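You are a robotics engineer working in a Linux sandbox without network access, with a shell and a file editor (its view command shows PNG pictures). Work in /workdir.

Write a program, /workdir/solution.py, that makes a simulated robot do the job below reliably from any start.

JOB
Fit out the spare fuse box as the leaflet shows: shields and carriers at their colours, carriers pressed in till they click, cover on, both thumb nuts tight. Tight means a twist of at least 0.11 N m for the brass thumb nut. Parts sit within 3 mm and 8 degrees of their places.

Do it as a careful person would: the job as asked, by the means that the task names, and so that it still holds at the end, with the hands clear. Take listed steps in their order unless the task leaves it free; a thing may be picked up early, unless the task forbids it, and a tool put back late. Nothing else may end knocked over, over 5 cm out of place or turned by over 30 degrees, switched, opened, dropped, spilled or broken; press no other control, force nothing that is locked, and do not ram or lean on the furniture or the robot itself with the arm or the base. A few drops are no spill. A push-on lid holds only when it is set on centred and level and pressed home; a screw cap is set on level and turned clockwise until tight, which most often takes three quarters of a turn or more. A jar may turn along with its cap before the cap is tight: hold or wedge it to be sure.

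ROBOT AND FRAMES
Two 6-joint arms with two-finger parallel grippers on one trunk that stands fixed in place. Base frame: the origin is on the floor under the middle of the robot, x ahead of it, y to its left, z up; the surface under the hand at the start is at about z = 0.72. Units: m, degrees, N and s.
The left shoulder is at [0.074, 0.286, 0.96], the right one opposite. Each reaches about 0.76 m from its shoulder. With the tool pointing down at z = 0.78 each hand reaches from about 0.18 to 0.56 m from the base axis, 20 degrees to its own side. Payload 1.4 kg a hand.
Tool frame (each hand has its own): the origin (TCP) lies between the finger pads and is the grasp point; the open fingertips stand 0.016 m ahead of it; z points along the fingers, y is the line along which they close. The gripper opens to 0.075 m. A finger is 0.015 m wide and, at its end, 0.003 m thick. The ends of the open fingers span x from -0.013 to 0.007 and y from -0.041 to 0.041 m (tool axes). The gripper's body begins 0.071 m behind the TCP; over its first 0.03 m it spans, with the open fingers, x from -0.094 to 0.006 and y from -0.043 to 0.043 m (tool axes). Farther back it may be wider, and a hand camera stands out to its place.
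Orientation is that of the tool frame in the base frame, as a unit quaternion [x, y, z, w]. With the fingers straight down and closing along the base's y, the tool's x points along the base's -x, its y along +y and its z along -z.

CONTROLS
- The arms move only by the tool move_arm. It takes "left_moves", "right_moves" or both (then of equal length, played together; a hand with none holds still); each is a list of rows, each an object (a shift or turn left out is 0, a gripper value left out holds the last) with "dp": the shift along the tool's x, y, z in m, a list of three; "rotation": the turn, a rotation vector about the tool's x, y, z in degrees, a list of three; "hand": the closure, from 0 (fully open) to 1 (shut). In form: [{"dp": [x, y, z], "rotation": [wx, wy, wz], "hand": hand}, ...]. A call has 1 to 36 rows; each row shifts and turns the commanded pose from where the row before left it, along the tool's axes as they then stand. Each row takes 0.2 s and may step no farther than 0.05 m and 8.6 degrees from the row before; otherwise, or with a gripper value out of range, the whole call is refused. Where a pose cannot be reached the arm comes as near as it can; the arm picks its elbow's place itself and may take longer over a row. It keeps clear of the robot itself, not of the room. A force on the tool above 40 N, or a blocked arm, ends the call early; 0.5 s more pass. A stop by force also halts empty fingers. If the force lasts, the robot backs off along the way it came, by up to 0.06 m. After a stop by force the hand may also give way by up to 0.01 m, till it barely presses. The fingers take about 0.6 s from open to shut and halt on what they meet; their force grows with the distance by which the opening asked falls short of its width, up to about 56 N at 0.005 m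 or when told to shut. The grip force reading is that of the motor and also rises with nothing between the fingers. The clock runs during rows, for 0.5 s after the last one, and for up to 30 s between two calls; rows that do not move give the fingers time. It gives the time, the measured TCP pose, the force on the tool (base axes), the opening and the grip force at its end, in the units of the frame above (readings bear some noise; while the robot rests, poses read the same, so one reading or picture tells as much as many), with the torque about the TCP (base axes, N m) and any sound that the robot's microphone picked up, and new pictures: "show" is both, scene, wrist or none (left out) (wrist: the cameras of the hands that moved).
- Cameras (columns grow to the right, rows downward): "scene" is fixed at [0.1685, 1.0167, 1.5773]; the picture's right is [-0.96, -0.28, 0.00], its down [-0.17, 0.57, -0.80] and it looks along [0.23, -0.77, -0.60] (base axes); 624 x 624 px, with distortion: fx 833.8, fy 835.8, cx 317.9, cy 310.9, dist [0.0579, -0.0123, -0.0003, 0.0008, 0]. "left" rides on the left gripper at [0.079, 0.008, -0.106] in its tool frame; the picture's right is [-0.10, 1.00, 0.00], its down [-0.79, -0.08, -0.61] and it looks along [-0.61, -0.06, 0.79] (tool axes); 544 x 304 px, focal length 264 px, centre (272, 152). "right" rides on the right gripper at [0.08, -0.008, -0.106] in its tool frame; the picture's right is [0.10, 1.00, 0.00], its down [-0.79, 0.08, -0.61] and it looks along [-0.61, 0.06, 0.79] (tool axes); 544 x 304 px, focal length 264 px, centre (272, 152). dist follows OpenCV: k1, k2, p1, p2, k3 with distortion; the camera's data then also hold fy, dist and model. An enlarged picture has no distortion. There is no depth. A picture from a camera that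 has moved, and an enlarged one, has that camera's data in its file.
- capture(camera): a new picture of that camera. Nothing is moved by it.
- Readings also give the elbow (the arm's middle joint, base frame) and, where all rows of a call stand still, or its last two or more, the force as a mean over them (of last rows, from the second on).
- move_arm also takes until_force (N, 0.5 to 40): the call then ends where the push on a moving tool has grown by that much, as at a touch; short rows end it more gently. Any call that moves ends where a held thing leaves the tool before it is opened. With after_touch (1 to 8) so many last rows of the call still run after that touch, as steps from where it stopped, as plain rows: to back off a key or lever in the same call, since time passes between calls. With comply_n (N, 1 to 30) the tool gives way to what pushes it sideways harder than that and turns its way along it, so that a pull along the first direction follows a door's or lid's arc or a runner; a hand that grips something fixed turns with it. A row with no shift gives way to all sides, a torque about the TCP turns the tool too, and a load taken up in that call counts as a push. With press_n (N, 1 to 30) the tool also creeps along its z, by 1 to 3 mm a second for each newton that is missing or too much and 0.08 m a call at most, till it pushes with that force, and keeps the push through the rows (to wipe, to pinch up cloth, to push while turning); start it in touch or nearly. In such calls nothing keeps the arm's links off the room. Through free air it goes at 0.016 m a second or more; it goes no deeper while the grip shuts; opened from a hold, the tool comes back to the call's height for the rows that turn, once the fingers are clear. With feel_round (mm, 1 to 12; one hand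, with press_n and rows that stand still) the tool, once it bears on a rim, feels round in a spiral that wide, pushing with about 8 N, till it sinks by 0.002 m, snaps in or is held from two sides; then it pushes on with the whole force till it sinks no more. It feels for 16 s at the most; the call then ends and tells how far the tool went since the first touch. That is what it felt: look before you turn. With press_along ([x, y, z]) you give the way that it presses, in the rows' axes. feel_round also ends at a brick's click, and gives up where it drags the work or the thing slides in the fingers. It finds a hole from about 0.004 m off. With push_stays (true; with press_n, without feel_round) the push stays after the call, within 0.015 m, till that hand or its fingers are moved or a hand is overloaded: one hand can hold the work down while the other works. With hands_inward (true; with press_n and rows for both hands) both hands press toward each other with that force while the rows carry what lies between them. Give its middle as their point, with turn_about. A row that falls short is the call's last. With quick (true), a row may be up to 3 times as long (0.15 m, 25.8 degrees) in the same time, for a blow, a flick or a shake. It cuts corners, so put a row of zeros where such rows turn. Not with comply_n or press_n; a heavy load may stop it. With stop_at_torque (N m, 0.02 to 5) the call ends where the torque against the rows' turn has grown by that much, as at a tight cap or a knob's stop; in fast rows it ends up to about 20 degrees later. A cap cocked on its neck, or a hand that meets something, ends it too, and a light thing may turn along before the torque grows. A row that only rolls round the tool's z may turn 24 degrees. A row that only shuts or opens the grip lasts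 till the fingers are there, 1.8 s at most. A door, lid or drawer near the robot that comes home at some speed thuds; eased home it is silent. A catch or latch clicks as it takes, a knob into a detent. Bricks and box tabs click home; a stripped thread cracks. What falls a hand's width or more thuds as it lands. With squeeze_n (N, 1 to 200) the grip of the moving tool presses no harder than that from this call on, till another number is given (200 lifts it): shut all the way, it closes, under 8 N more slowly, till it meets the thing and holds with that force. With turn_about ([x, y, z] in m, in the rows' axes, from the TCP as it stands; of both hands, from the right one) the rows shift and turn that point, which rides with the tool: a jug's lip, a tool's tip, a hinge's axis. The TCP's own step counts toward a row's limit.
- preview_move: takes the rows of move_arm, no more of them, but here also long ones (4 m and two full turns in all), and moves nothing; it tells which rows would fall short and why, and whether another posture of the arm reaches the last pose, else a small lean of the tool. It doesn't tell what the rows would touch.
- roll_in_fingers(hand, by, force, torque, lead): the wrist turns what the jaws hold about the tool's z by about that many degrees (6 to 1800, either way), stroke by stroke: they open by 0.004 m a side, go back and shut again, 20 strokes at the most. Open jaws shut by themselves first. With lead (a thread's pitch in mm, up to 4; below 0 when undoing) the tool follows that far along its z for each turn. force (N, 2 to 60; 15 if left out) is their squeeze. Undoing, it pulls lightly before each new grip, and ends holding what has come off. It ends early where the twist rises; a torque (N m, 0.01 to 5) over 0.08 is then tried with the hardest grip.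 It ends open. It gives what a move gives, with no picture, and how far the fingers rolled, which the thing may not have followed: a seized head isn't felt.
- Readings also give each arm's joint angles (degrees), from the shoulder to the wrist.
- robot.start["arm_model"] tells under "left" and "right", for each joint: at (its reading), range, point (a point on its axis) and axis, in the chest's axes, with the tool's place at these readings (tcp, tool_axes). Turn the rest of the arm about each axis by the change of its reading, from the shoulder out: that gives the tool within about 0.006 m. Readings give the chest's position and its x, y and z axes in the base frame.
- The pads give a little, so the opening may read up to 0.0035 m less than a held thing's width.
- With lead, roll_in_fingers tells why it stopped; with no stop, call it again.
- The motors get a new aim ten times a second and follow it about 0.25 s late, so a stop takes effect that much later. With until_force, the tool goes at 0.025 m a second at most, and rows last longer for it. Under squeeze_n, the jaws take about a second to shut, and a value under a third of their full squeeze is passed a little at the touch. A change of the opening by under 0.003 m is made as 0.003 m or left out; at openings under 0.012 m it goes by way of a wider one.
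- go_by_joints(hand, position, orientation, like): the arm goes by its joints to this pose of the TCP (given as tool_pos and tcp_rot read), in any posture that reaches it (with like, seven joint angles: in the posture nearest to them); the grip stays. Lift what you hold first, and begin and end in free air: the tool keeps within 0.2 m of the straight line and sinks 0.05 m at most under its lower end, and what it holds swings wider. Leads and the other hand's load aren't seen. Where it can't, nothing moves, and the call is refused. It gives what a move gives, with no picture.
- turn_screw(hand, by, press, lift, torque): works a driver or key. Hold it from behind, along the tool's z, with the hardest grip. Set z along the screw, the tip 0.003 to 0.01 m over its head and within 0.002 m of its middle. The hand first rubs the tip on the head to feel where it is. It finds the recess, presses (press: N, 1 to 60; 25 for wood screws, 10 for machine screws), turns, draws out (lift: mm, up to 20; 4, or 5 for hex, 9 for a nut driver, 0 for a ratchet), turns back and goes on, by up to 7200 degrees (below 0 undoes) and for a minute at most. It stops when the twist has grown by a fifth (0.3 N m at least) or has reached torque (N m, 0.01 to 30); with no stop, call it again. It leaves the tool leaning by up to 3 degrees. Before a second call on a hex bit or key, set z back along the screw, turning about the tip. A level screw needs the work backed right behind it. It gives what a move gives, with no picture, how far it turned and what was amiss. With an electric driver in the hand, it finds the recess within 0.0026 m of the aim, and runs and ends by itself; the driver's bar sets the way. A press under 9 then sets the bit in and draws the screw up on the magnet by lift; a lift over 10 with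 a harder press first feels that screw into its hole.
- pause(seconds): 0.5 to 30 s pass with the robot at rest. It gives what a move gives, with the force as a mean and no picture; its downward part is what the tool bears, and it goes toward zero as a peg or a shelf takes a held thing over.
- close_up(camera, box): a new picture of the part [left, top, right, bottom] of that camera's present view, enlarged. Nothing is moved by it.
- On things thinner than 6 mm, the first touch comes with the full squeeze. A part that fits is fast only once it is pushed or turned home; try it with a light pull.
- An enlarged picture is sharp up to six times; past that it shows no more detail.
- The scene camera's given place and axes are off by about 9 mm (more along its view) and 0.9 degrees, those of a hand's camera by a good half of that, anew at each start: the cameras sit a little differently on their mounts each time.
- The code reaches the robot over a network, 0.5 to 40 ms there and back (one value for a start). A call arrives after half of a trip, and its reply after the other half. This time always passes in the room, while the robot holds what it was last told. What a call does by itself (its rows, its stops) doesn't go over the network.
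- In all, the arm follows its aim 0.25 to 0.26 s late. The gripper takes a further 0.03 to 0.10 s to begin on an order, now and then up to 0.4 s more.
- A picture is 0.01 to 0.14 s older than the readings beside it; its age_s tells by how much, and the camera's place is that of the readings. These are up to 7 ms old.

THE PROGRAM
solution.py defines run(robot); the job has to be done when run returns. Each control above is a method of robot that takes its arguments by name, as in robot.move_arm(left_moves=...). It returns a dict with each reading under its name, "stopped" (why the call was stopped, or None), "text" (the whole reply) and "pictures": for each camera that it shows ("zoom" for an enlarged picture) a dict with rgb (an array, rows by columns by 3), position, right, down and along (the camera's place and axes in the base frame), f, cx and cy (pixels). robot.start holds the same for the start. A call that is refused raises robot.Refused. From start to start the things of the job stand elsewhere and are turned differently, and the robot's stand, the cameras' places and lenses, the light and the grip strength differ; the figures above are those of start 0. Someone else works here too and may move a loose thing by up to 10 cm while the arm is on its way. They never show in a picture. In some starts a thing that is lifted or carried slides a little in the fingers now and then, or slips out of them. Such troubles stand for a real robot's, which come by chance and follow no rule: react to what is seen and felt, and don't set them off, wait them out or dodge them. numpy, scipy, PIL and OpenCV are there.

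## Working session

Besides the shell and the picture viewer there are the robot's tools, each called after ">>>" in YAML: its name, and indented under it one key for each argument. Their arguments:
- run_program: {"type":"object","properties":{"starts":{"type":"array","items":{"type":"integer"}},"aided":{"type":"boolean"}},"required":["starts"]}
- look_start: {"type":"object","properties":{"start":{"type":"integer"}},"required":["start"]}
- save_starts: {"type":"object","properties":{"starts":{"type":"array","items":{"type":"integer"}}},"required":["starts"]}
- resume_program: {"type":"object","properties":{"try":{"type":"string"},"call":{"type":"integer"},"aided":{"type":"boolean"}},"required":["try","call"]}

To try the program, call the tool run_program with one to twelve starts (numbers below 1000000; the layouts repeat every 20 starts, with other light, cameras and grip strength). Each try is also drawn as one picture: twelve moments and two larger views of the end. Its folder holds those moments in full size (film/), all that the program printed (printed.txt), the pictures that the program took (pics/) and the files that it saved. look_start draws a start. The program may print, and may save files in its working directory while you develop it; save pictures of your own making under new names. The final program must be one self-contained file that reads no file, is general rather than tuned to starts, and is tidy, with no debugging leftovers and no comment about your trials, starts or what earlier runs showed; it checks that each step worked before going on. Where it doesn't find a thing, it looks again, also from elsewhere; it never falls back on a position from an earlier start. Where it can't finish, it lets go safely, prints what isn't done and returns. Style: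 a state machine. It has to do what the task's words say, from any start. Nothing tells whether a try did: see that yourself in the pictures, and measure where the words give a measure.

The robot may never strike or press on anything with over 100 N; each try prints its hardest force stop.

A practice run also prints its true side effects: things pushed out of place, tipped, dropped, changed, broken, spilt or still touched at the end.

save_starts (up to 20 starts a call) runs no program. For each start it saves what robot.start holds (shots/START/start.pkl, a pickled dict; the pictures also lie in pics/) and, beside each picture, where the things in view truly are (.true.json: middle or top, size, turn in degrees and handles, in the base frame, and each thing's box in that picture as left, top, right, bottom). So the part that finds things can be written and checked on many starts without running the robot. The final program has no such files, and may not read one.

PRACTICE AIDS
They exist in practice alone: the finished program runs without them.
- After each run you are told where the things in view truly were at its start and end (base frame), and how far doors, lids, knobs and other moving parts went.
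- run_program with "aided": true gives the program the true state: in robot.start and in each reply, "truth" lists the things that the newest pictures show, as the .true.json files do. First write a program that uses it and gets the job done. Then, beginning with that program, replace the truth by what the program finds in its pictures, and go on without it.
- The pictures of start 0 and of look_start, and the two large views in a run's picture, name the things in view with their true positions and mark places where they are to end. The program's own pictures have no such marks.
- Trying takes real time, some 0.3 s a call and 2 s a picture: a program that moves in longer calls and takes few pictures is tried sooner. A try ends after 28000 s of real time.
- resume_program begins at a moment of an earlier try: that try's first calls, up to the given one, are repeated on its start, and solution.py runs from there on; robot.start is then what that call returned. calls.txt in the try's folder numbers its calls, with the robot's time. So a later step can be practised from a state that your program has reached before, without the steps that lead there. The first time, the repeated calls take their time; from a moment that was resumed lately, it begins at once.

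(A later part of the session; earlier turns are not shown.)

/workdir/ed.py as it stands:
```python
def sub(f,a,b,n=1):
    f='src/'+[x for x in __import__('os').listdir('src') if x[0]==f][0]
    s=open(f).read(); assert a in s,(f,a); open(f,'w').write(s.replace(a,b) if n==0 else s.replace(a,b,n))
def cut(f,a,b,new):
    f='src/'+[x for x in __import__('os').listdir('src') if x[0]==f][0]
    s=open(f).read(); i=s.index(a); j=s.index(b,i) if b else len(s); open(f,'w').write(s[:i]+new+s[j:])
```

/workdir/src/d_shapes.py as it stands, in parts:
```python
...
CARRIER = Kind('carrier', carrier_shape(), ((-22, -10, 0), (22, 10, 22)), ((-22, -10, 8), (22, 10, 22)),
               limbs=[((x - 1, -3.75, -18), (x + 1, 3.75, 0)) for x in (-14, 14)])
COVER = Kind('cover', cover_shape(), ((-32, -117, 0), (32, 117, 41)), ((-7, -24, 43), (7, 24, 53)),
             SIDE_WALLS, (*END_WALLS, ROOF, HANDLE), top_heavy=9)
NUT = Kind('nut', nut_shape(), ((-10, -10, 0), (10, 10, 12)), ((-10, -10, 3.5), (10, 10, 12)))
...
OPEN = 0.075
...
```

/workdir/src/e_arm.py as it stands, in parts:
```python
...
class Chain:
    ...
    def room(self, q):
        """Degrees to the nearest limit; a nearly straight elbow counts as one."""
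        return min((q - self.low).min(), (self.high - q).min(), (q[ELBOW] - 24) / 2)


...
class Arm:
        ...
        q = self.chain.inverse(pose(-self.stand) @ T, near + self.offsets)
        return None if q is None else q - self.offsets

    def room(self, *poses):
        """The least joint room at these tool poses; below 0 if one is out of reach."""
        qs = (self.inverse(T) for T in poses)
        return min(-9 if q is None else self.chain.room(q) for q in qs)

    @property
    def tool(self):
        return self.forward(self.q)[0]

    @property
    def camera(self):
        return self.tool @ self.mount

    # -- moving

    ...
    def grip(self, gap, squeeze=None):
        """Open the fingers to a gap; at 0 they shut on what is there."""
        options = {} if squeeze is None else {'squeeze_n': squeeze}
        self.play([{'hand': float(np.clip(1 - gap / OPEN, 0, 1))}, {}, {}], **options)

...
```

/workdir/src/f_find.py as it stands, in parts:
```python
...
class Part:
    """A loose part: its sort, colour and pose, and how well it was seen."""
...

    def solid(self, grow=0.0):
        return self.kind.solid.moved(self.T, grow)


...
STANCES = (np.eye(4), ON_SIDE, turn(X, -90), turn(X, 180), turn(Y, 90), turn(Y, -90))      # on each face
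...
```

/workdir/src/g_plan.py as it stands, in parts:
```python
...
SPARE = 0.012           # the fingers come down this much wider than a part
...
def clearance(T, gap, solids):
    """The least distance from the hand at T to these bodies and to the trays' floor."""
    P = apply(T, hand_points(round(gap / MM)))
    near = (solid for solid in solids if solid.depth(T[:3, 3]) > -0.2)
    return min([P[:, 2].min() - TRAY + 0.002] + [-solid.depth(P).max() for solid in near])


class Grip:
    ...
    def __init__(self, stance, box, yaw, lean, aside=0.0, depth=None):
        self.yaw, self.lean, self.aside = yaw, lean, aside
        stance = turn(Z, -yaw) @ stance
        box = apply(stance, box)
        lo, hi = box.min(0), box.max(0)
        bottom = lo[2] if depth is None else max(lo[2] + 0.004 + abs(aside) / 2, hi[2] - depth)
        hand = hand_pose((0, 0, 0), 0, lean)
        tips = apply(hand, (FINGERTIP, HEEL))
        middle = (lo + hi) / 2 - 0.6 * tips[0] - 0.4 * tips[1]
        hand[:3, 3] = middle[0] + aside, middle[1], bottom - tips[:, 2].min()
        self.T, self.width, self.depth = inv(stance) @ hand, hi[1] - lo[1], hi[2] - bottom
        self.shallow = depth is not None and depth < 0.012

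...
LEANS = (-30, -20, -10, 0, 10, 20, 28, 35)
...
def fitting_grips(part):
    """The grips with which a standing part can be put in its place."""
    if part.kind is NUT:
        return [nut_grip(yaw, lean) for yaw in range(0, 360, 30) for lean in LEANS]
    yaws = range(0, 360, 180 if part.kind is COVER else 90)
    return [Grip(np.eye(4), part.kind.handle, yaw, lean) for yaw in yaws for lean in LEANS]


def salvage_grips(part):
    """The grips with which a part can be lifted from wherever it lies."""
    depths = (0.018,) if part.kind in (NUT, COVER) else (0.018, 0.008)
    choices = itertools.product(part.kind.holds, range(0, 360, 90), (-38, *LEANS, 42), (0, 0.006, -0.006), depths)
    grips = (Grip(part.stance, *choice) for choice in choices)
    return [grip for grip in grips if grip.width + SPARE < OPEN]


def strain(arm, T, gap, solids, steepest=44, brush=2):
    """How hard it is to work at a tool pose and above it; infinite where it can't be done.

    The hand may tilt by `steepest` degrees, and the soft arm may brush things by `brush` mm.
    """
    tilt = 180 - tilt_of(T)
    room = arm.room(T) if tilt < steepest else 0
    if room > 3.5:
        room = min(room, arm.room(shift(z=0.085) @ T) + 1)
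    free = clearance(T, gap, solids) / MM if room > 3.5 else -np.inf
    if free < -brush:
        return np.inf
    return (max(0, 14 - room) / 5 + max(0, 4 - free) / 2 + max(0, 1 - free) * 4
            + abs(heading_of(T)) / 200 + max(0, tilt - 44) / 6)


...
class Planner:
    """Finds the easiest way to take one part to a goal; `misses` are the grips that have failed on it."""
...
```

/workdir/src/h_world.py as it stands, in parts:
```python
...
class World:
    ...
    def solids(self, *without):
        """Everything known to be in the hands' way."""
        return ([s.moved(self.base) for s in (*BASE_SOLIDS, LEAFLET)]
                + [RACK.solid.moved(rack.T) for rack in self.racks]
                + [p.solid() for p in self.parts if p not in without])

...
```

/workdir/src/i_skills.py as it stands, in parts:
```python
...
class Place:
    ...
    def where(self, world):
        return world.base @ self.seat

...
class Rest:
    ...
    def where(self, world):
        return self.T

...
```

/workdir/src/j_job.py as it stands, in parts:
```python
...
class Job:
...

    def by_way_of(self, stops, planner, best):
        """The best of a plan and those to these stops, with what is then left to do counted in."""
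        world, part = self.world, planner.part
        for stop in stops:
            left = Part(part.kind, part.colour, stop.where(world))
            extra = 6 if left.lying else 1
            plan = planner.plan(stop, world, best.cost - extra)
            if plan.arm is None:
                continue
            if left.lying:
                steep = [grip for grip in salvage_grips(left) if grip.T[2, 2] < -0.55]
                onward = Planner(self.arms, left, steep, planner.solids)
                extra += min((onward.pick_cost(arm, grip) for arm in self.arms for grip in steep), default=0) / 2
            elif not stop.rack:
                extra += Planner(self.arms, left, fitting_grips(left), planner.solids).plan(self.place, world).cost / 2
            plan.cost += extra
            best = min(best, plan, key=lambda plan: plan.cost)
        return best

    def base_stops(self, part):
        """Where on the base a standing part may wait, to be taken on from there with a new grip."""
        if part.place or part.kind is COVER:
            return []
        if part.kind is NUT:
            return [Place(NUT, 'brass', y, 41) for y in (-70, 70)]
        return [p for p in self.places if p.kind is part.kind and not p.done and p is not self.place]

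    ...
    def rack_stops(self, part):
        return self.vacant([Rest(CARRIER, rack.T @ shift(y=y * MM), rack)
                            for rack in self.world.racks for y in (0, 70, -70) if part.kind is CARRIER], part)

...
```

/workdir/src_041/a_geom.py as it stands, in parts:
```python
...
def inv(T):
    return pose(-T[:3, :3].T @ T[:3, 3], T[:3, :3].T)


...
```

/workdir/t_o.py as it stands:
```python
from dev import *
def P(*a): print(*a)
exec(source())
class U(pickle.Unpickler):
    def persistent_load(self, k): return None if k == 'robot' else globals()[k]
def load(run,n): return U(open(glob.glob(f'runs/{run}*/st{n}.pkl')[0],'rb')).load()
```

```bash
cd /workdir && python3 - <<'E'
from ed import *
cut('f','    @property\n    def stance','    def solid(self, grow','')
cut('g','def salvage_grips(part):','def strain','''def salvage_grips(part):
    """The grips with which a part can be lifted from wherever it lies."""
    stances = [S for S in STANCES if S[2, :3] @ part.T[2, :3] > 0.45]
    asides = {COVER: (0,), NUT: (0,)}.get(part.kind, (0, 0.006, -0.006, 0.014, -0.014))
    depths = (0.018,) if part.kind in (NUT, COVER) else (0.018, 0.008)
    choices = itertools.product(stances, part.kind.holds, range(0, 360, 90), (-38, *LEANS, 42), asides, depths)
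    return [grip for grip in itertools.starmap(Grip, choices)
            if grip.width + SPARE < OPEN and abs(grip.aside) < grip.length / 3]


''')
sub('g',"self.T, self.width, self.depth = inv(stance) @ hand, hi[1] - lo[1], hi[2] - bottom","self.T, (self.length, self.width, _), self.depth = inv(stance) @ hand, hi - lo, hi[2] - bottom")
sub('g',"lo[2] + 0.004 + abs(aside) / 2,","lo[2] + 0.004 + 0.003 * bool(aside),")
cut('j','    def by_way_of','    def base_stops','''    def by_way_of(self, stops, planner, best):
        """The best of a plan and those to these stops, with what is then left to do counted in."""
        world, part = self.world, planner.part
        for stop in stops:
            left = Part(part.kind, part.colour, stop.where(world))
            extra = 3 if left.lying else 1
            plan = planner.plan(stop, world, best.cost - extra - 4 * left.lying)
            if plan.arm is None:
                continue
            if left.lying and part.kind is CARRIER:
                onward = Planner(self.arms, left, salvage_grips(left), planner.solids)
                extra += min([30] + [onward.plan(rest, world, 30).cost for rest in self.rack_stops(part)])
            elif not (left.lying or stop.rack):
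                extra += Planner(self.arms, left, fitting_grips(left), planner.solids).plan(self.place, world).cost / 2
            plan.cost += extra
            best = min(best, plan, key=lambda plan: plan.cost)
        return best

''')
E
cat >> t_route.py <<'E'
    if p.arm is None:
        S=w.solids(part); r=sorted(((clearance(part.T@g.T,g.width+SPARE,S),g) for g in salvage_grips(part) if (part.T@g.T)[2,2]<-.7),key=lambda x:-x[0])
        for cl,g in r[:8]: print(round(cl*1000,1),g.yaw,g.lean,g.aside,g.width,g.depth,[round(a.room(part.T@g.T)) for a in job.arms])
E
export OMP_NUM_THREADS=1 OPENBLAS_NUM_THREADS=1; (python3 t_route.py aef > o1.txt 2>&1 &) ; python3 t_route.py bcd > o2.txt 2>&1; while pgrep -f 'python3 t_route' >/dev/null; do sleep 3; done; cat o1.txt o2.txt | grep -v '   see'
```

```text
   hunt green carrier 0.51 0.79 142 [501.91  84.3  739.17] [-0.59  0.02 -0.81]
b green carrier -> table left cost 14.7 w 20 d 18 lean -20 aside 0.006 side -40 tilt 34 52 clear 2.7 14.5s [ 41.  46. 142. -61.  79.  98.]
b green carrier -> rack right cost 4.4 w 44 d 16 lean 42 aside 0 side 10 tilt 42 38 clear 3.2 0.7s [-31.  55.  91.  57.  59.  52.]
b green carrier -> green carrier in way 6 right cost 1.2 w 20 d 14 lean 28 aside 0.0 side -1 tilt 26 30 clear 7.8 0.2s [48. 49. 79. 21. 94. 32.]
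   hunt blue carrier 0.65 0.83 142 [ 416.3  -301.47  742.46] [-0.57  0.02 -0.82]
c blue carrier -> table right cost 14.6 w 20 d 18 lean -20 aside 0.006 side 40 tilt 35 53 clear 3.9 16.2s [ 20.  45. 133. -37.  47.  67.]
c blue carrier -> rack right cost 5.0 w 44 d 16 lean 42 aside 0 side -10 tilt 42 38 clear 1.8 1.4s [-32.  58.  85.  59.  59.  51.]
c blue carrier -> blue carrier in way 3 right cost 0.5 w 20 d 14 lean 20 aside 0.0 side -1 tilt 19 24 clear 7.8 0.1s [35. 47. 81. 26. 88. 34.]
   hunt red carrier 0.66 0.77 163 [493.32 -43.71 745.3 ] [ 0.14 -0.51  0.85]
d red carrier -> rack right cost 14.8 w 44 d 8 lean -20 aside -0.006 side -30 tilt 40 40 clear -0.0 1.3s [  -7.   36.  112.   39.   50. -100.]
d red carrier -> white carrier in way 2 right cost 2.3 w 20 d 14 lean 35 aside 0.0 side -1 tilt 34 37 clear 7.7 1.0s [ 45.  52.  76.  17. 104.  44.]
d red carrier -> red carrier in way 5 left cost 0.1 w 20 d 14 lean 10 aside 0.0 side -1 tilt 10 16 clear 7.9 0.0s [ 20.  51.  73.  53. 106.  15.]
```

```bash
cd /workdir && ls && wc -l src/* && cat o1.txt | tail -40; pgrep -af python
```

```text
__pycache__
ba.py
build.py
cams.pkl
dev.py
devhooks.py
dims.py
dims2.py
e1.py
ed.py
fing.py
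fing2.py
fing3.py
hunt.py
kin.pkl
kin1.py
kin2.py
lagrows.pkl
lg.sh
lib0.py
lint.py
mont.py
o1.txt
o2.txt
pics
rs.sh
runs
shots
show.py
solution.py
src
src_039
src_040
src_041
src_old
start0
t.py
t1.py
t_after.py
t_after2.py
t_b.py
t_cols.py
t_find.py
t_h.py
t_hunt.py
t_lag.py
t_lag2.py
t_last.py
t_m.py
t_m2.py
t_mov.py
t_o.py
t_plan.py
t_rack.py
t_route.py
t_s.py
t_stat.py
v
x1.py
x2.py
x3.py
x_drop.py
xr.py
   108 src/a_geom.py
   120 src/b_edges.py
   144 src/c_view.py
   209 src/d_shapes.py
   371 src/e_arm.py
   367 src/f_find.py
   117 src/g_plan.py
   230 src/h_world.py
   388 src/i_skills.py
   305 src/j_job.py
  2359 total
   hunt green carrier 0.55 0.83 146 [348.91  39.18 738.85] [ 1.    0.   -0.02]
   see green carrier 0.84 [-2.57 -0.5   2.46 -0.17  0.04 -0.13]
a green carrier -> table left cost 11.4 w 20 d 18 lean 10 aside 0 side -40 tilt 11 51 clear 18.0 31.6s [ 32.  41. 131. -36.  59.  56.]
a green carrier -> rack right cost 4.4 w 44 d 16 lean 42 aside 0 side -10 tilt 42 38 clear 2.6 0.7s [-30.  57.  87.  61.  58.  55.]
a green carrier -> green carrier in way 6 right cost 1.6 w 20 d 14 lean 35 aside 0.0 side -1 tilt 34 37 clear 7.7 0.2s [ 48.  52.  76.  20. 105.  45.]
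   hunt green carrier 0.52 0.80 139 [ 449.15 -337.42  744.83] [1.   0.01 0.09]
   see green carrier 0.80 [-0.7   0.06  0.32  1.24 -0.04  0.91]
e green carrier -> table right cost 12.8 w 22 d 8 lean 28 aside 0 side -20 tilt 28 43 clear 3.3 17.0s [ 66.  70.  65.  65. 125. -58.]
e green carrier -> rack right cost 4.6 w 44 d 16 lean 42 aside 0 side -10 tilt 42 37 clear 2.5 0.8s [-32.  55.  93.  54.  57.  50.]
e green carrier -> green carrier in way 6 right cost 3.2 w 20 d 14 lean 35 aside 0.0 side -1 tilt 35 37 clear 7.7 0.3s [ 47.  55.  71.  21. 108.  48.]
   hunt green carrier 0.49 0.80 146 [ 455.85 -218.93  728.81] [ 0.37 -0.77  0.52]
   see green carrier 0.78 [-0.47  4.2  -0.26  0.77 -0.15 -1.26]
f green carrier -> table right cost 26.5 w 22 d 8 lean 35 aside -0.006 side 0 tilt 33 36 clear -1.7 11.1s [ 58.  44. 103.  16. 119.  53.]
f green carrier -> rack right cost 6.1 w 44 d 8 lean 42 aside 0 side -10 tilt 42 38 clear 7.3 1.3s [-15.  48. 107.  39.  52.  68.]
f green carrier -> white carrier in way 2 right cost 2.1 w 20 d 14 lean 20 aside 0.0 side -1 tilt 20 24 clear 7.8 1.1s [37. 49. 77. 32. 93. 39.]
f green carrier -> green carrier in way 6 left cost 0.9 w 20 d 14 lean 10 aside 0.0 side -1 tilt 11 16 clear 7.9 0.1s [ 24.  47.  82.  44. 104.  13.]
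```

```bash
cd /workdir && cat build.py devhooks.py x_drop.py rs.sh lg.sh ed.py
```

```text
import sys
from dev import source
s=source()
for f in sys.argv[1:]: s+='\n\n'+open(f).read()
compile(s,'solution.py','exec'); open('/workdir/solution.py','w').write(s)


import pickle as _pk, time as _time
np.set_printoptions(precision=2, suppress=True, linewidth=220)
_out = open('log.txt', 'w'); _LOG = []
def P(*a): print(*a, file=_out, flush=True)
_look = Arm.look
def _look2(self, around=None, zoom=2):
    v = _look(self, around, zoom); v.n = len(_LOG)
    _LOG.append(dict(side=self.side, pic=dict(rgb=v.rgb, f=v.f, cx=v.cx + .5, cy=v.cy + .5), camera=self.camera, mount=self.mount, gap=self.gap, q=self.q, zoom=around is not None, truth=self.reply.get('truth')))
    return v
Arm.look = _look2
_cal = Arm.calibrate
def _cal2(self, base, fit):
    e = untwist(inv(base) @ self.camera @ fit.T) / spread(1, 1); _cal(self, base, fit)
    if len(self.sightings) < 8 or np.abs(e[:3]).max() > 3: P(' cal', self.side[0], f'{fit.score:.2f}', 'innov', e, 'off', self.offsets, self.stand[:2] * 1000)
Arm.calibrate = _cal2
_MOV = []
_led = Arm.led
def _led2(self, path): self._p = np.array(path)[1:]; return _led(self, path)
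Arm.led = _led2
_move = Arm.move
def _move2(self, *g, **k):
    q0, a0 = self.q.copy(), self.aim.copy(); _move(self, *g, **k)
    _MOV.append(dict(side=self.side, q0=q0, a0=a0, path=self._p, aim=self.aim.copy(), q=self.q.copy(), k=k, J=self.forward(self.q)[1]))
Arm.move = _move2
def _dump(): _pk.dump(_LOG, open('log.pkl', 'wb')); _pk.dump(_MOV, open('mov.pkl', 'wb'))

class _Proxy:
    def __init__(self, robot, n): self._r, self.n, self.start, self.Refused = robot, n, robot.start, robot.Refused
    def __getattr__(self, k):
        f = getattr(self._r, k)
        def g(**kw):
            self.n += 1; return f(**kw)
        return g
def _pickler(f, robot):
    class K(_pk.Pickler):
        def persistent_id(self, o):
            if o is robot: return 'robot'
            if isinstance(o, Kind): return o.name.upper()
            if isinstance(o, type) and globals().get(o.__name__) is o: return o.__name__
    return K(f)
def _save(job):
    r = job.left.robot
    for a in job.arms: a.wide.blurs = {}
    job.__dict__.pop('prepare', None)
    with open(f'st{r.n}.pkl', 'wb') as f: _pickler(f, r).dump(job)
    P('@ call', r.n)
_choose = Job.choose
def choose(self): _save(self); return _choose(self)
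Job.choose = choose
_RESUME = None
def run(robot):
    if _RESUME:
        r = _Proxy(robot, _RESUME[1])
        class U(_pk.Unpickler):
            def persistent_load(self, k): return r if k == 'robot' else globals()[k]
        job = U(open('/workdir/runs/%s/st%d.pkl' % _RESUME, 'rb')).load()
        job.prepare = job.choose
    else:
        job = Job(_Proxy(robot, 0))
    try: _prep(job); job.run()
    finally: _dump()
def _prep(job): pass

_D = dict(armed=False, n={})
def _prep(job):
    seed = int(job.left.wide.rgb.astype(np.int64).sum())
    _D['rng'] = np.random.default_rng(seed)
    _D['kinds'] = [{SHIELD: (0.8, 1), COVER: (0.7, 1)}, {CARRIER: (0.6, 1)}, {NUT: (0.7, 3), COVER: (0.6, 2), CARRIER: (0.15, 1)}][seed % 3]
    P('drop kinds', [k.name for k in _D['kinds']])
_travel = Arm.travel
def _travel2(self, goal):
    if self.held and self.held.kind in _D['kinds'] and norm((goal - self.tool)[:2, 3]) > 0.05:
        p, most = _D['kinds'][self.held.kind]; key = str(self.held)
        if _D['n'].get(key, 0) < most * (2 if key in ('brass nut', 'white shield', 'white carrier') else 1) and _D['rng'].random() < p:
            _D['n'][key] = _D['n'].get(key, 0) + 1; _D['armed'] = True
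    _travel(self, goal)
Arm.travel = _travel2
_play = Arm.play
def _play2(self, rows, **o):
    if _D['armed']:
        _D['armed'] = False
        k = int(_D['rng'].integers(3, max(len(rows) - 4, 4)))
        rows = [dict(r) for r in rows[:k + 2]]; rows[k]['hand'] = float(np.clip(1 - (self.gap + 0.008) / OPEN, 0, 1))
        _play(self, rows, **o); self.lose_step()
        P('!! DROP', self.held, self.tool[:3, 3])
        raise Setback('test drop')
    _play(self, rows, **o)
Arm.play = _play2
#!/bin/bash
# rs.sh RUN CALL [extra files]: build for resuming
echo "_RESUME=('$1',$2)" > xr.py; r=$1; shift; shift; python3 build.py devhooks.py xr.py "$@"
#!/bin/bash
grep -v -e ' cal ' -e '^\[' -e '   see' -e '   base 0.[78]. 1' -e '   gap' -e '   off' -e '^#' runs/$1*/log.txt | awk '!/ held/ || !/held 0.[78]. \[ ?-?0\.[0-9 ]* +-?0\.[0-9 ]* +-?0\./' | cut -c1-${2:-170}
def sub(f,a,b,n=1):
    f='src/'+[x for x in __import__('os').listdir('src') if x[0]==f][0]
    s=open(f).read(); assert a in s,(f,a); open(f,'w').write(s.replace(a,b) if n==0 else s.replace(a,b,n))
def cut(f,a,b,new):
    f='src/'+[x for x in __import__('os').listdir('src') if x[0]==f][0]
    s=open(f).read(); i=s.index(a); j=s.index(b,i) if b else len(s); open(f,'w').write(s[:i]+new+s[j:])
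```

```bash
cd /workdir && cat src/a_geom* src/b_edges* src/c_view*
```

```text
import functools
import itertools

import cv2
import numpy as np
from scipy.spatial import ConvexHull
from scipy.spatial.transform import Rotation

MM = 0.001
X, Y, Z = np.eye(3)


# ---------------------------------------------------------------- poses (4 x 4)

def rot(axis, degrees):
    return cv2.Rodrigues(np.asarray(axis, float) * np.radians(degrees))[0]


def rotvec(R):
    return Rotation.from_matrix(R).as_rotvec()


def pose(p=(0, 0, 0), R=None):
    T = np.eye(4)
    T[:3, 3] = p
    if R is not None:
        T[:3, :3] = R
    return T


def shift(x=0.0, y=0.0, z=0.0):
    return pose((x, y, z))


def turn(axis, degrees):
    return pose(R=rot(axis, degrees))


def inv(T):
    return pose(-T[:3, :3].T @ T[:3, 3], T[:3, :3].T)


def apply(T, P):
    return np.asarray(P) @ T[:3, :3].T + T[:3, 3]


def twist(d):
    """The pose for a small step: three shifts, then a rotation vector."""
    return pose(d[:3], cv2.Rodrigues(np.array(d[3:], float))[0])


def untwist(T):
    return np.r_[T[:3, 3], rotvec(T[:3, :3])]


def lever(offset):
    """Turns a twist about one point into the twist of a point so far from it."""
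    L = np.eye(6)
    L[:3, 3:] = np.cross(offset, np.eye(3))
    return L


def spread(mm, degrees):
    """Standard deviations of a twist."""
    return np.r_[np.ones(3) * mm * MM, np.radians(np.ones(3) * degrees)]


def yaw_of(T):
    return np.degrees(np.arctan2(T[1, 0] - T[0, 1], T[0, 0] + T[1, 1]))


def tilt_of(T):
    return np.degrees(np.arccos(np.clip(T[2, 2], -1, 1)))


def flat(x, y, z, yaw):
    return pose((x, y, z), rot(Z, yaw))


def wrap(degrees, period=360):
    return (degrees + period / 2) % period - period / 2


def levelled(T, z=None):
    return flat(T[0, 3], T[1, 3], T[2, 3] if z is None else z, yaw_of(T))


def square(R):
    """The rotation nearest to a matrix of rounded axes."""
    return Rotation.from_matrix(R).as_matrix()


def norm(v):
    return np.linalg.norm(v, axis=-1)


def unit(v):
    return v / (norm(v)[..., None] + 1e-12)


def corners(lo, hi):
    return np.array(list(itertools.product(*zip(lo, hi))), float)


def dots(a, b):
    return np.einsum('ij,ij->i', a, b)


# ---------------------------------------------------------------- edge models

class Solid:
    """A convex body, normals . x <= offsets, that hides what lies behind it."""

    def __init__(self, normals, offsets):
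        self.normals, self.offsets = np.array(normals, float), np.array(offsets, float)

    @staticmethod
    def box(lo, hi):
        return Solid(np.r_[np.eye(3), -np.eye(3)], np.r_[hi, np.negative(lo)])

    @staticmethod
    def around(points):
        planes = np.unique(ConvexHull(points).equations.round(6), axis=0)
        return Solid(planes[:, :3], -planes[:, 3])

    def moved(self, T, grow=0.0):
        normals = self.normals @ T[:3, :3].T
        return Solid(normals, self.offsets + normals @ T[:3, 3] + grow)

    def hides(self, eye, P):
        gap = self.offsets - self.normals @ eye
        rate = (P - eye) @ self.normals.T
        with np.errstate(divide='ignore', invalid='ignore'):
            at = gap / rate
        enter = np.where(rate < 0, at, 0).max(1)
        leave = np.where(rate >= 0, at, 1).min(1)
        return np.maximum(enter, 0) < np.minimum(leave, 1)

    def depth(self, P):
        """How far points lie inside; below 0 outside."""
        return (self.offsets[:, None] - self.normals @ np.atleast_2d(P).T).min(0)


class Shape:
    """A thing's edges as sample points, in its own frame. Lengths are given in mm.

    Each sample has a place, a direction, an outward side, the normals of the two faces that
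    meet there, a rounding radius, and whether it is darker (-1) or brighter (1) outside.
    """

    def __init__(self, step):
        self.step, self.rows, self.tags, self.solids, self.faces = step, [], [], [], []

    def paint(self, paint, normal, xs, ys, zs):
        """Spots on one face that all show the same paint."""
        self.faces.append((paint, normal, np.array(list(itertools.product(xs, ys, zs))) * MM))

    def line(self, a, b, out, face, other=None, radius=0, outline=False, sign=0, tag='',
             margin=0.6, step=None):
        a, b = np.array(a, float), np.array(b, float)
        length = np.linalg.norm(b - a)
        along, inner = (b - a) / length, max(length - 2 * margin, 0)
        n = max(1, round(inner / (step or self.step)))
        for s in (length - inner) / 2 + (np.arange(n) + 0.5) * inner / n:
            self.rows.append(np.r_[(a + s * along) * MM, along, out, face,
                                   face if other is None else other, radius * MM, outline, sign])
            self.tags.append(tag)

    def patch(self, x0, x1, y0, y1, z, face=Z, **kw):
        """A rectangle drawn on a level face."""
        for x, out in ((x0, -X), (x1, X)):
            self.line((x, y0, z), (x, y1, z), out, face, **kw)
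        for y, out in ((y0, -Y), (y1, Y)):
            self.line((x0, y, z), (x1, y, z), out, face, **kw)

    def ring(self, x, y, z, r, n, face=Z, wall=False, **kw):
        for a in (np.arange(n) + 0.5) * 2 * np.pi / n:
            out, along = np.array([np.cos(a), np.sin(a), 0]), np.array([-np.sin(a), np.cos(a), 0])
            p = np.array([x, y, z]) + r * out
            self.line(p - along / 9, p + along / 9, out + face * wall, face,
                      out if wall else face, **kw)

    def box(self, lo, hi, radius=0, outline=True, solid=True, without=(), **kw):
        """A box with rounded edges; `without` names faces whose edges are left out."""
        lo, hi = np.array(lo, float), np.array(hi, float)
        ends = {-1: lo + radius, 1: hi - radius}
        for k in range(3):
            i, j = (k + 1) % 3, (k + 2) % 3
            for si in (-1, 1):
                for sj in (-1, 1):
                    if (i, si) in without or (j, sj) in without:
                        continue
                    a, b = ends[-1].copy(), ends[1].copy()
                    a[i] = b[i] = ends[si][i]
                    a[j] = b[j] = ends[sj][j]
                    f, g = si * np.eye(3)[i], sj * np.eye(3)[j]
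                    self.line(a, b, f + g, f, g, radius, outline, **kw)
        if solid:
            inset = 0.3 + 0.35 * radius
            self.solids.append(Solid.box((lo + inset) * MM, (hi - inset) * MM))

    def rod(self, x, y, z0, z1, r, **kw):
        self.box((x - r, y - r, z0 - r), (x + r, y + r, z1 + r), r, solid=False,
                 without=((2, -1), (2, 1)), **kw)

    def done(self):
        a = np.array(self.rows)
        self.P, self.along, self.out, self.face, self.other = (a[:, k:k + 3] for k in range(0, 15, 3))
        self.radius, self.outline, self.sign = a[:, 15], a[:, 16] > 0, a[:, 17]
        self.tags = np.array(self.tags)
        return self

    def seen_from(self, eye, hiders=()):
        """The samples that show from this place, and where on their roundings they lie."""
        ray = unit(eye - self.P)
        a, b = dots(ray, self.face), dots(ray, self.other)
        shows = np.maximum(a, b) > 0.03
        shows &= ~self.outline | (np.minimum(a, b) <= 0.03)
        k = np.flatnonzero(shows)
        side = unit(np.cross(self.along[k], ray[k]))
        side *= np.where(dots(side, self.out[k]) < 0, -1, 1)[:, None]
        P = self.P[k] + side * self.radius[k, None]
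        free = np.ones(len(k), bool)
        for solid in (*self.solids, *hiders):
            free &= ~solid.hides(eye, P)
        return k[free], P[free], side[free]


# ---------------------------------------------------------------- pictures

class View:
    """A hand camera's picture. Things in it are placed in the camera's frame."""

    def __init__(self, picture):
        self.rgb = np.ascontiguousarray(picture['rgb'])
        self.f, self.cx, self.cy = picture['f'], picture['cx'] - 0.5, picture['cy'] - 0.5
        self.height, self.width = self.rgb.shape[:2]
        self.blurs = {}

    def blurred(self, sigma):
        if sigma not in self.blurs:
            self.blurs[sigma] = cv2.GaussianBlur(self.rgb.astype(np.float32), (0, 0), sigma)
        return self.blurs[sigma]

    def project(self, C):
        return C[..., :2] / np.maximum(C[..., 2:], 1e-3) * self.f + (self.cx, self.cy)

    def rays(self, uv):
        uv = np.asarray(uv, float)
        return np.concatenate([(uv - (self.cx, self.cy)) / self.f, np.ones(uv.shape[:-1] + (1,))], -1)

    def inside(self, uv, margin=2):
        return ((uv >= margin) & (uv <= (self.width - 1 - margin, self.height - 1 - margin))).all(-1)

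    def colours(self, uv, sigma=0.6):
        m = uv.reshape(-1, uv.shape[-2], 2).astype(np.float32)
        got = cv2.remap(self.blurred(sigma), m[..., 0], m[..., 1], cv2.INTER_LINEAR,
                        borderMode=cv2.BORDER_REPLICATE)
        return got.reshape(uv.shape[:-1] + (3,))


class Trace:
    """A shape's edges as one picture would show them with the shape at pose T."""

    def __init__(self, view, shape, T, hiders=(), tags=None):
        back = inv(T)
        k, P, side = shape.seen_from(back[:3, 3], [s.moved(back) for s in hiders])
        C = apply(T, P)
        uv = view.project(C)
        along = view.project(apply(T, P + 1e-4 * shape.along[k])) - uv
        keep = view.inside(uv) & (C[:, 2] > 0.02)
        keep &= np.linalg.norm(along, axis=1) * C[:, 2] / view.f > 2e-5
        if tags is not None:
            keep &= np.isin(shape.tags[k], tags)
        self.view, self.k, self.uv, self.along = view, k[keep], uv[keep], unit(along[keep])
        P, C, side = P[keep], C[keep], side[keep]
        normal = self.along[:, ::-1] * (1, -1)
        outward = view.project(apply(T, P + 1e-4 * side)) - self.uv
        self.normal = normal * np.where(dots(normal, outward) < 0, -1, 1)[:, None]
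        self.sign, self.tags = shape.sign[self.k], shape.tags[self.k]
        self.scale = view.f / C[:, 2]
        pull = np.c_[self.normal, -dots(self.normal, C[:, :2]) / C[:, 2]] * self.scale[:, None]
        pull = pull @ T[:3, :3]
        self.J = np.c_[pull, np.cross(P, pull)]

    def strength(self, step):
        """How much a colour step across the samples looks like their edge."""
        size = np.linalg.norm(step, axis=-1)
        sign = self.sign.reshape((-1,) + (1,) * (size.ndim - 1))
        return np.where(sign * step.sum(-1) < 0, 0.15 * size, size)

    def find_edges(self, reach):
        """Edge candidates within `reach` pixels of each sample: offsets and their merit."""
        d = np.arange(-reach - 1.5, reach + 1.51, 0.5)
        line = self.uv[:, None] + d[None, :, None] * self.normal[:, None]
        colour = sum(self.view.colours(line + t * self.along[:, None]) for t in (-1.5, 0, 1.5)) / 3
        s = self.strength(colour[:, 4:] - colour[:, :-4])
        a, b, c = s[:, :-2], s[:, 1:-1], s[:, 2:]
        peak = (b > a) & (b >= c) & self.view.inside(line[:, 3:-3], 1)
        merit = np.where(peak, b * b / (b * b + 14 ** 2) * np.sqrt(b / (s.max(1, keepdims=True) + 1e-6)), 0)
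        at = d[3:-3] + 0.25 * (a - c) / np.minimum(a - 2 * b + c, -1e-6)
        best = np.argsort(-merit, axis=1)[:, :4]
        self.offset = np.take_along_axis(np.where(peak, at, 0), best, 1)
        self.merit = np.take_along_axis(merit, best, 1)

    def match(self, step, sigma):
        """Each sample's likely edge offset after a pose step, and the trust in it."""
        miss = self.offset - (self.J @ step)[:, None]
        w = self.merit * np.exp(-0.5 * (miss / sigma) ** 2)
        total = w.sum(1)
        return (w * self.offset).sum(1) / (total + 1e-9), total / (total + 0.15)

    def best_shift(self, reach):
        """The shift of the whole trace, in pixels, under which it lies best on edges."""
        pitch = max(1.5, reach / 12)
        g = np.arange(-reach, reach + 0.1, pitch)
        grid = np.stack(np.meshgrid(g, g), -1).reshape(-1, 2)
        at = self.uv[:, None] + grid
        across = self.normal[:, None] * pitch
        blur = round(0.6 * pitch, 1)
        s = self.strength(self.view.colours(at + across, blur) - self.view.colours(at - across, blur))
        score = (s / (s + 40)).mean(0) * (1 - 0.08 * (grid ** 2).sum(1) / reach ** 2)
        return grid[score.argmax()]


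class Fit:
    """A shape's pose in the camera's frame, fitted to the edges in one or more pictures.

    `prior` holds the standard deviations of the guess along the shape's own axes; `reach` is
    how far the edges are looked for, and `search` how far the shape may lie aside, in mm.
    """

    def __init__(self, views, shape, guess, prior, hiders=(), reach=2.0, search=0.0, start=None,
                 tags=None):
        T = guess if start is None else start
        self.T, self.score, self.count, self.cov = T, 0.0, 0, np.diag(prior ** 2)
        self.traces = []
        trace = Trace(views[0], shape, T, hiders, tags)
        if search and len(trace.k) > 5:
            scale = np.median(trace.scale)
            aside = trace.best_shift(search * MM * scale) / scale
            T = pose(np.r_[aside, 0]) @ T
        for width in (reach, reach / 2, reach / 4, 0):
            traces = [Trace(v, shape, T, hiders, tags) for v in views]
            traces = [t for t in traces if len(t.k)]
            if sum(len(t.k) for t in traces) < 6:
                return
            pixels = [max(width * MM * np.median(t.scale), 2.0) for t in traces]
            for t, px in zip(traces, pixels):
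                t.find_edges(np.ceil(px + 1))
            step, off = np.zeros(6), untwist(inv(guess) @ T)
            for share in (0.5, 0.4, 0.3, 0.25):
                H, g = np.diag(prior ** -2.0), -off / prior ** 2
                for t, px in zip(traces, pixels):
                    sigma = max(px * share, 0.6)
                    offset, trust = t.match(step, sigma)
                    w = trust / (sigma ** 2 + 0.5)
                    H, g = H + (t.J.T * w) @ t.J, g + t.J.T @ (w * offset)
                step = np.linalg.solve(H, g)
            T = T @ twist(step)
        for t in traces:
            t.hit = t.match(step, 0.8)[1]
        hits = np.concatenate([t.hit for t in traces])
        self.T, self.cov, self.traces = pose(T[:3, 3], square(T[:3, :3])), np.linalg.inv(H), traces
        self.score, self.count = hits.mean(), len(hits)

    def share(self, *tags):
        """How well the edges with these tags were found, and how many of them show."""
        hits = np.concatenate([np.zeros(0)] + [t.hit[np.isin(t.tags, tags)] for t in self.traces])
        return (hits.mean() if len(hits) else 0.0), len(hits)
```

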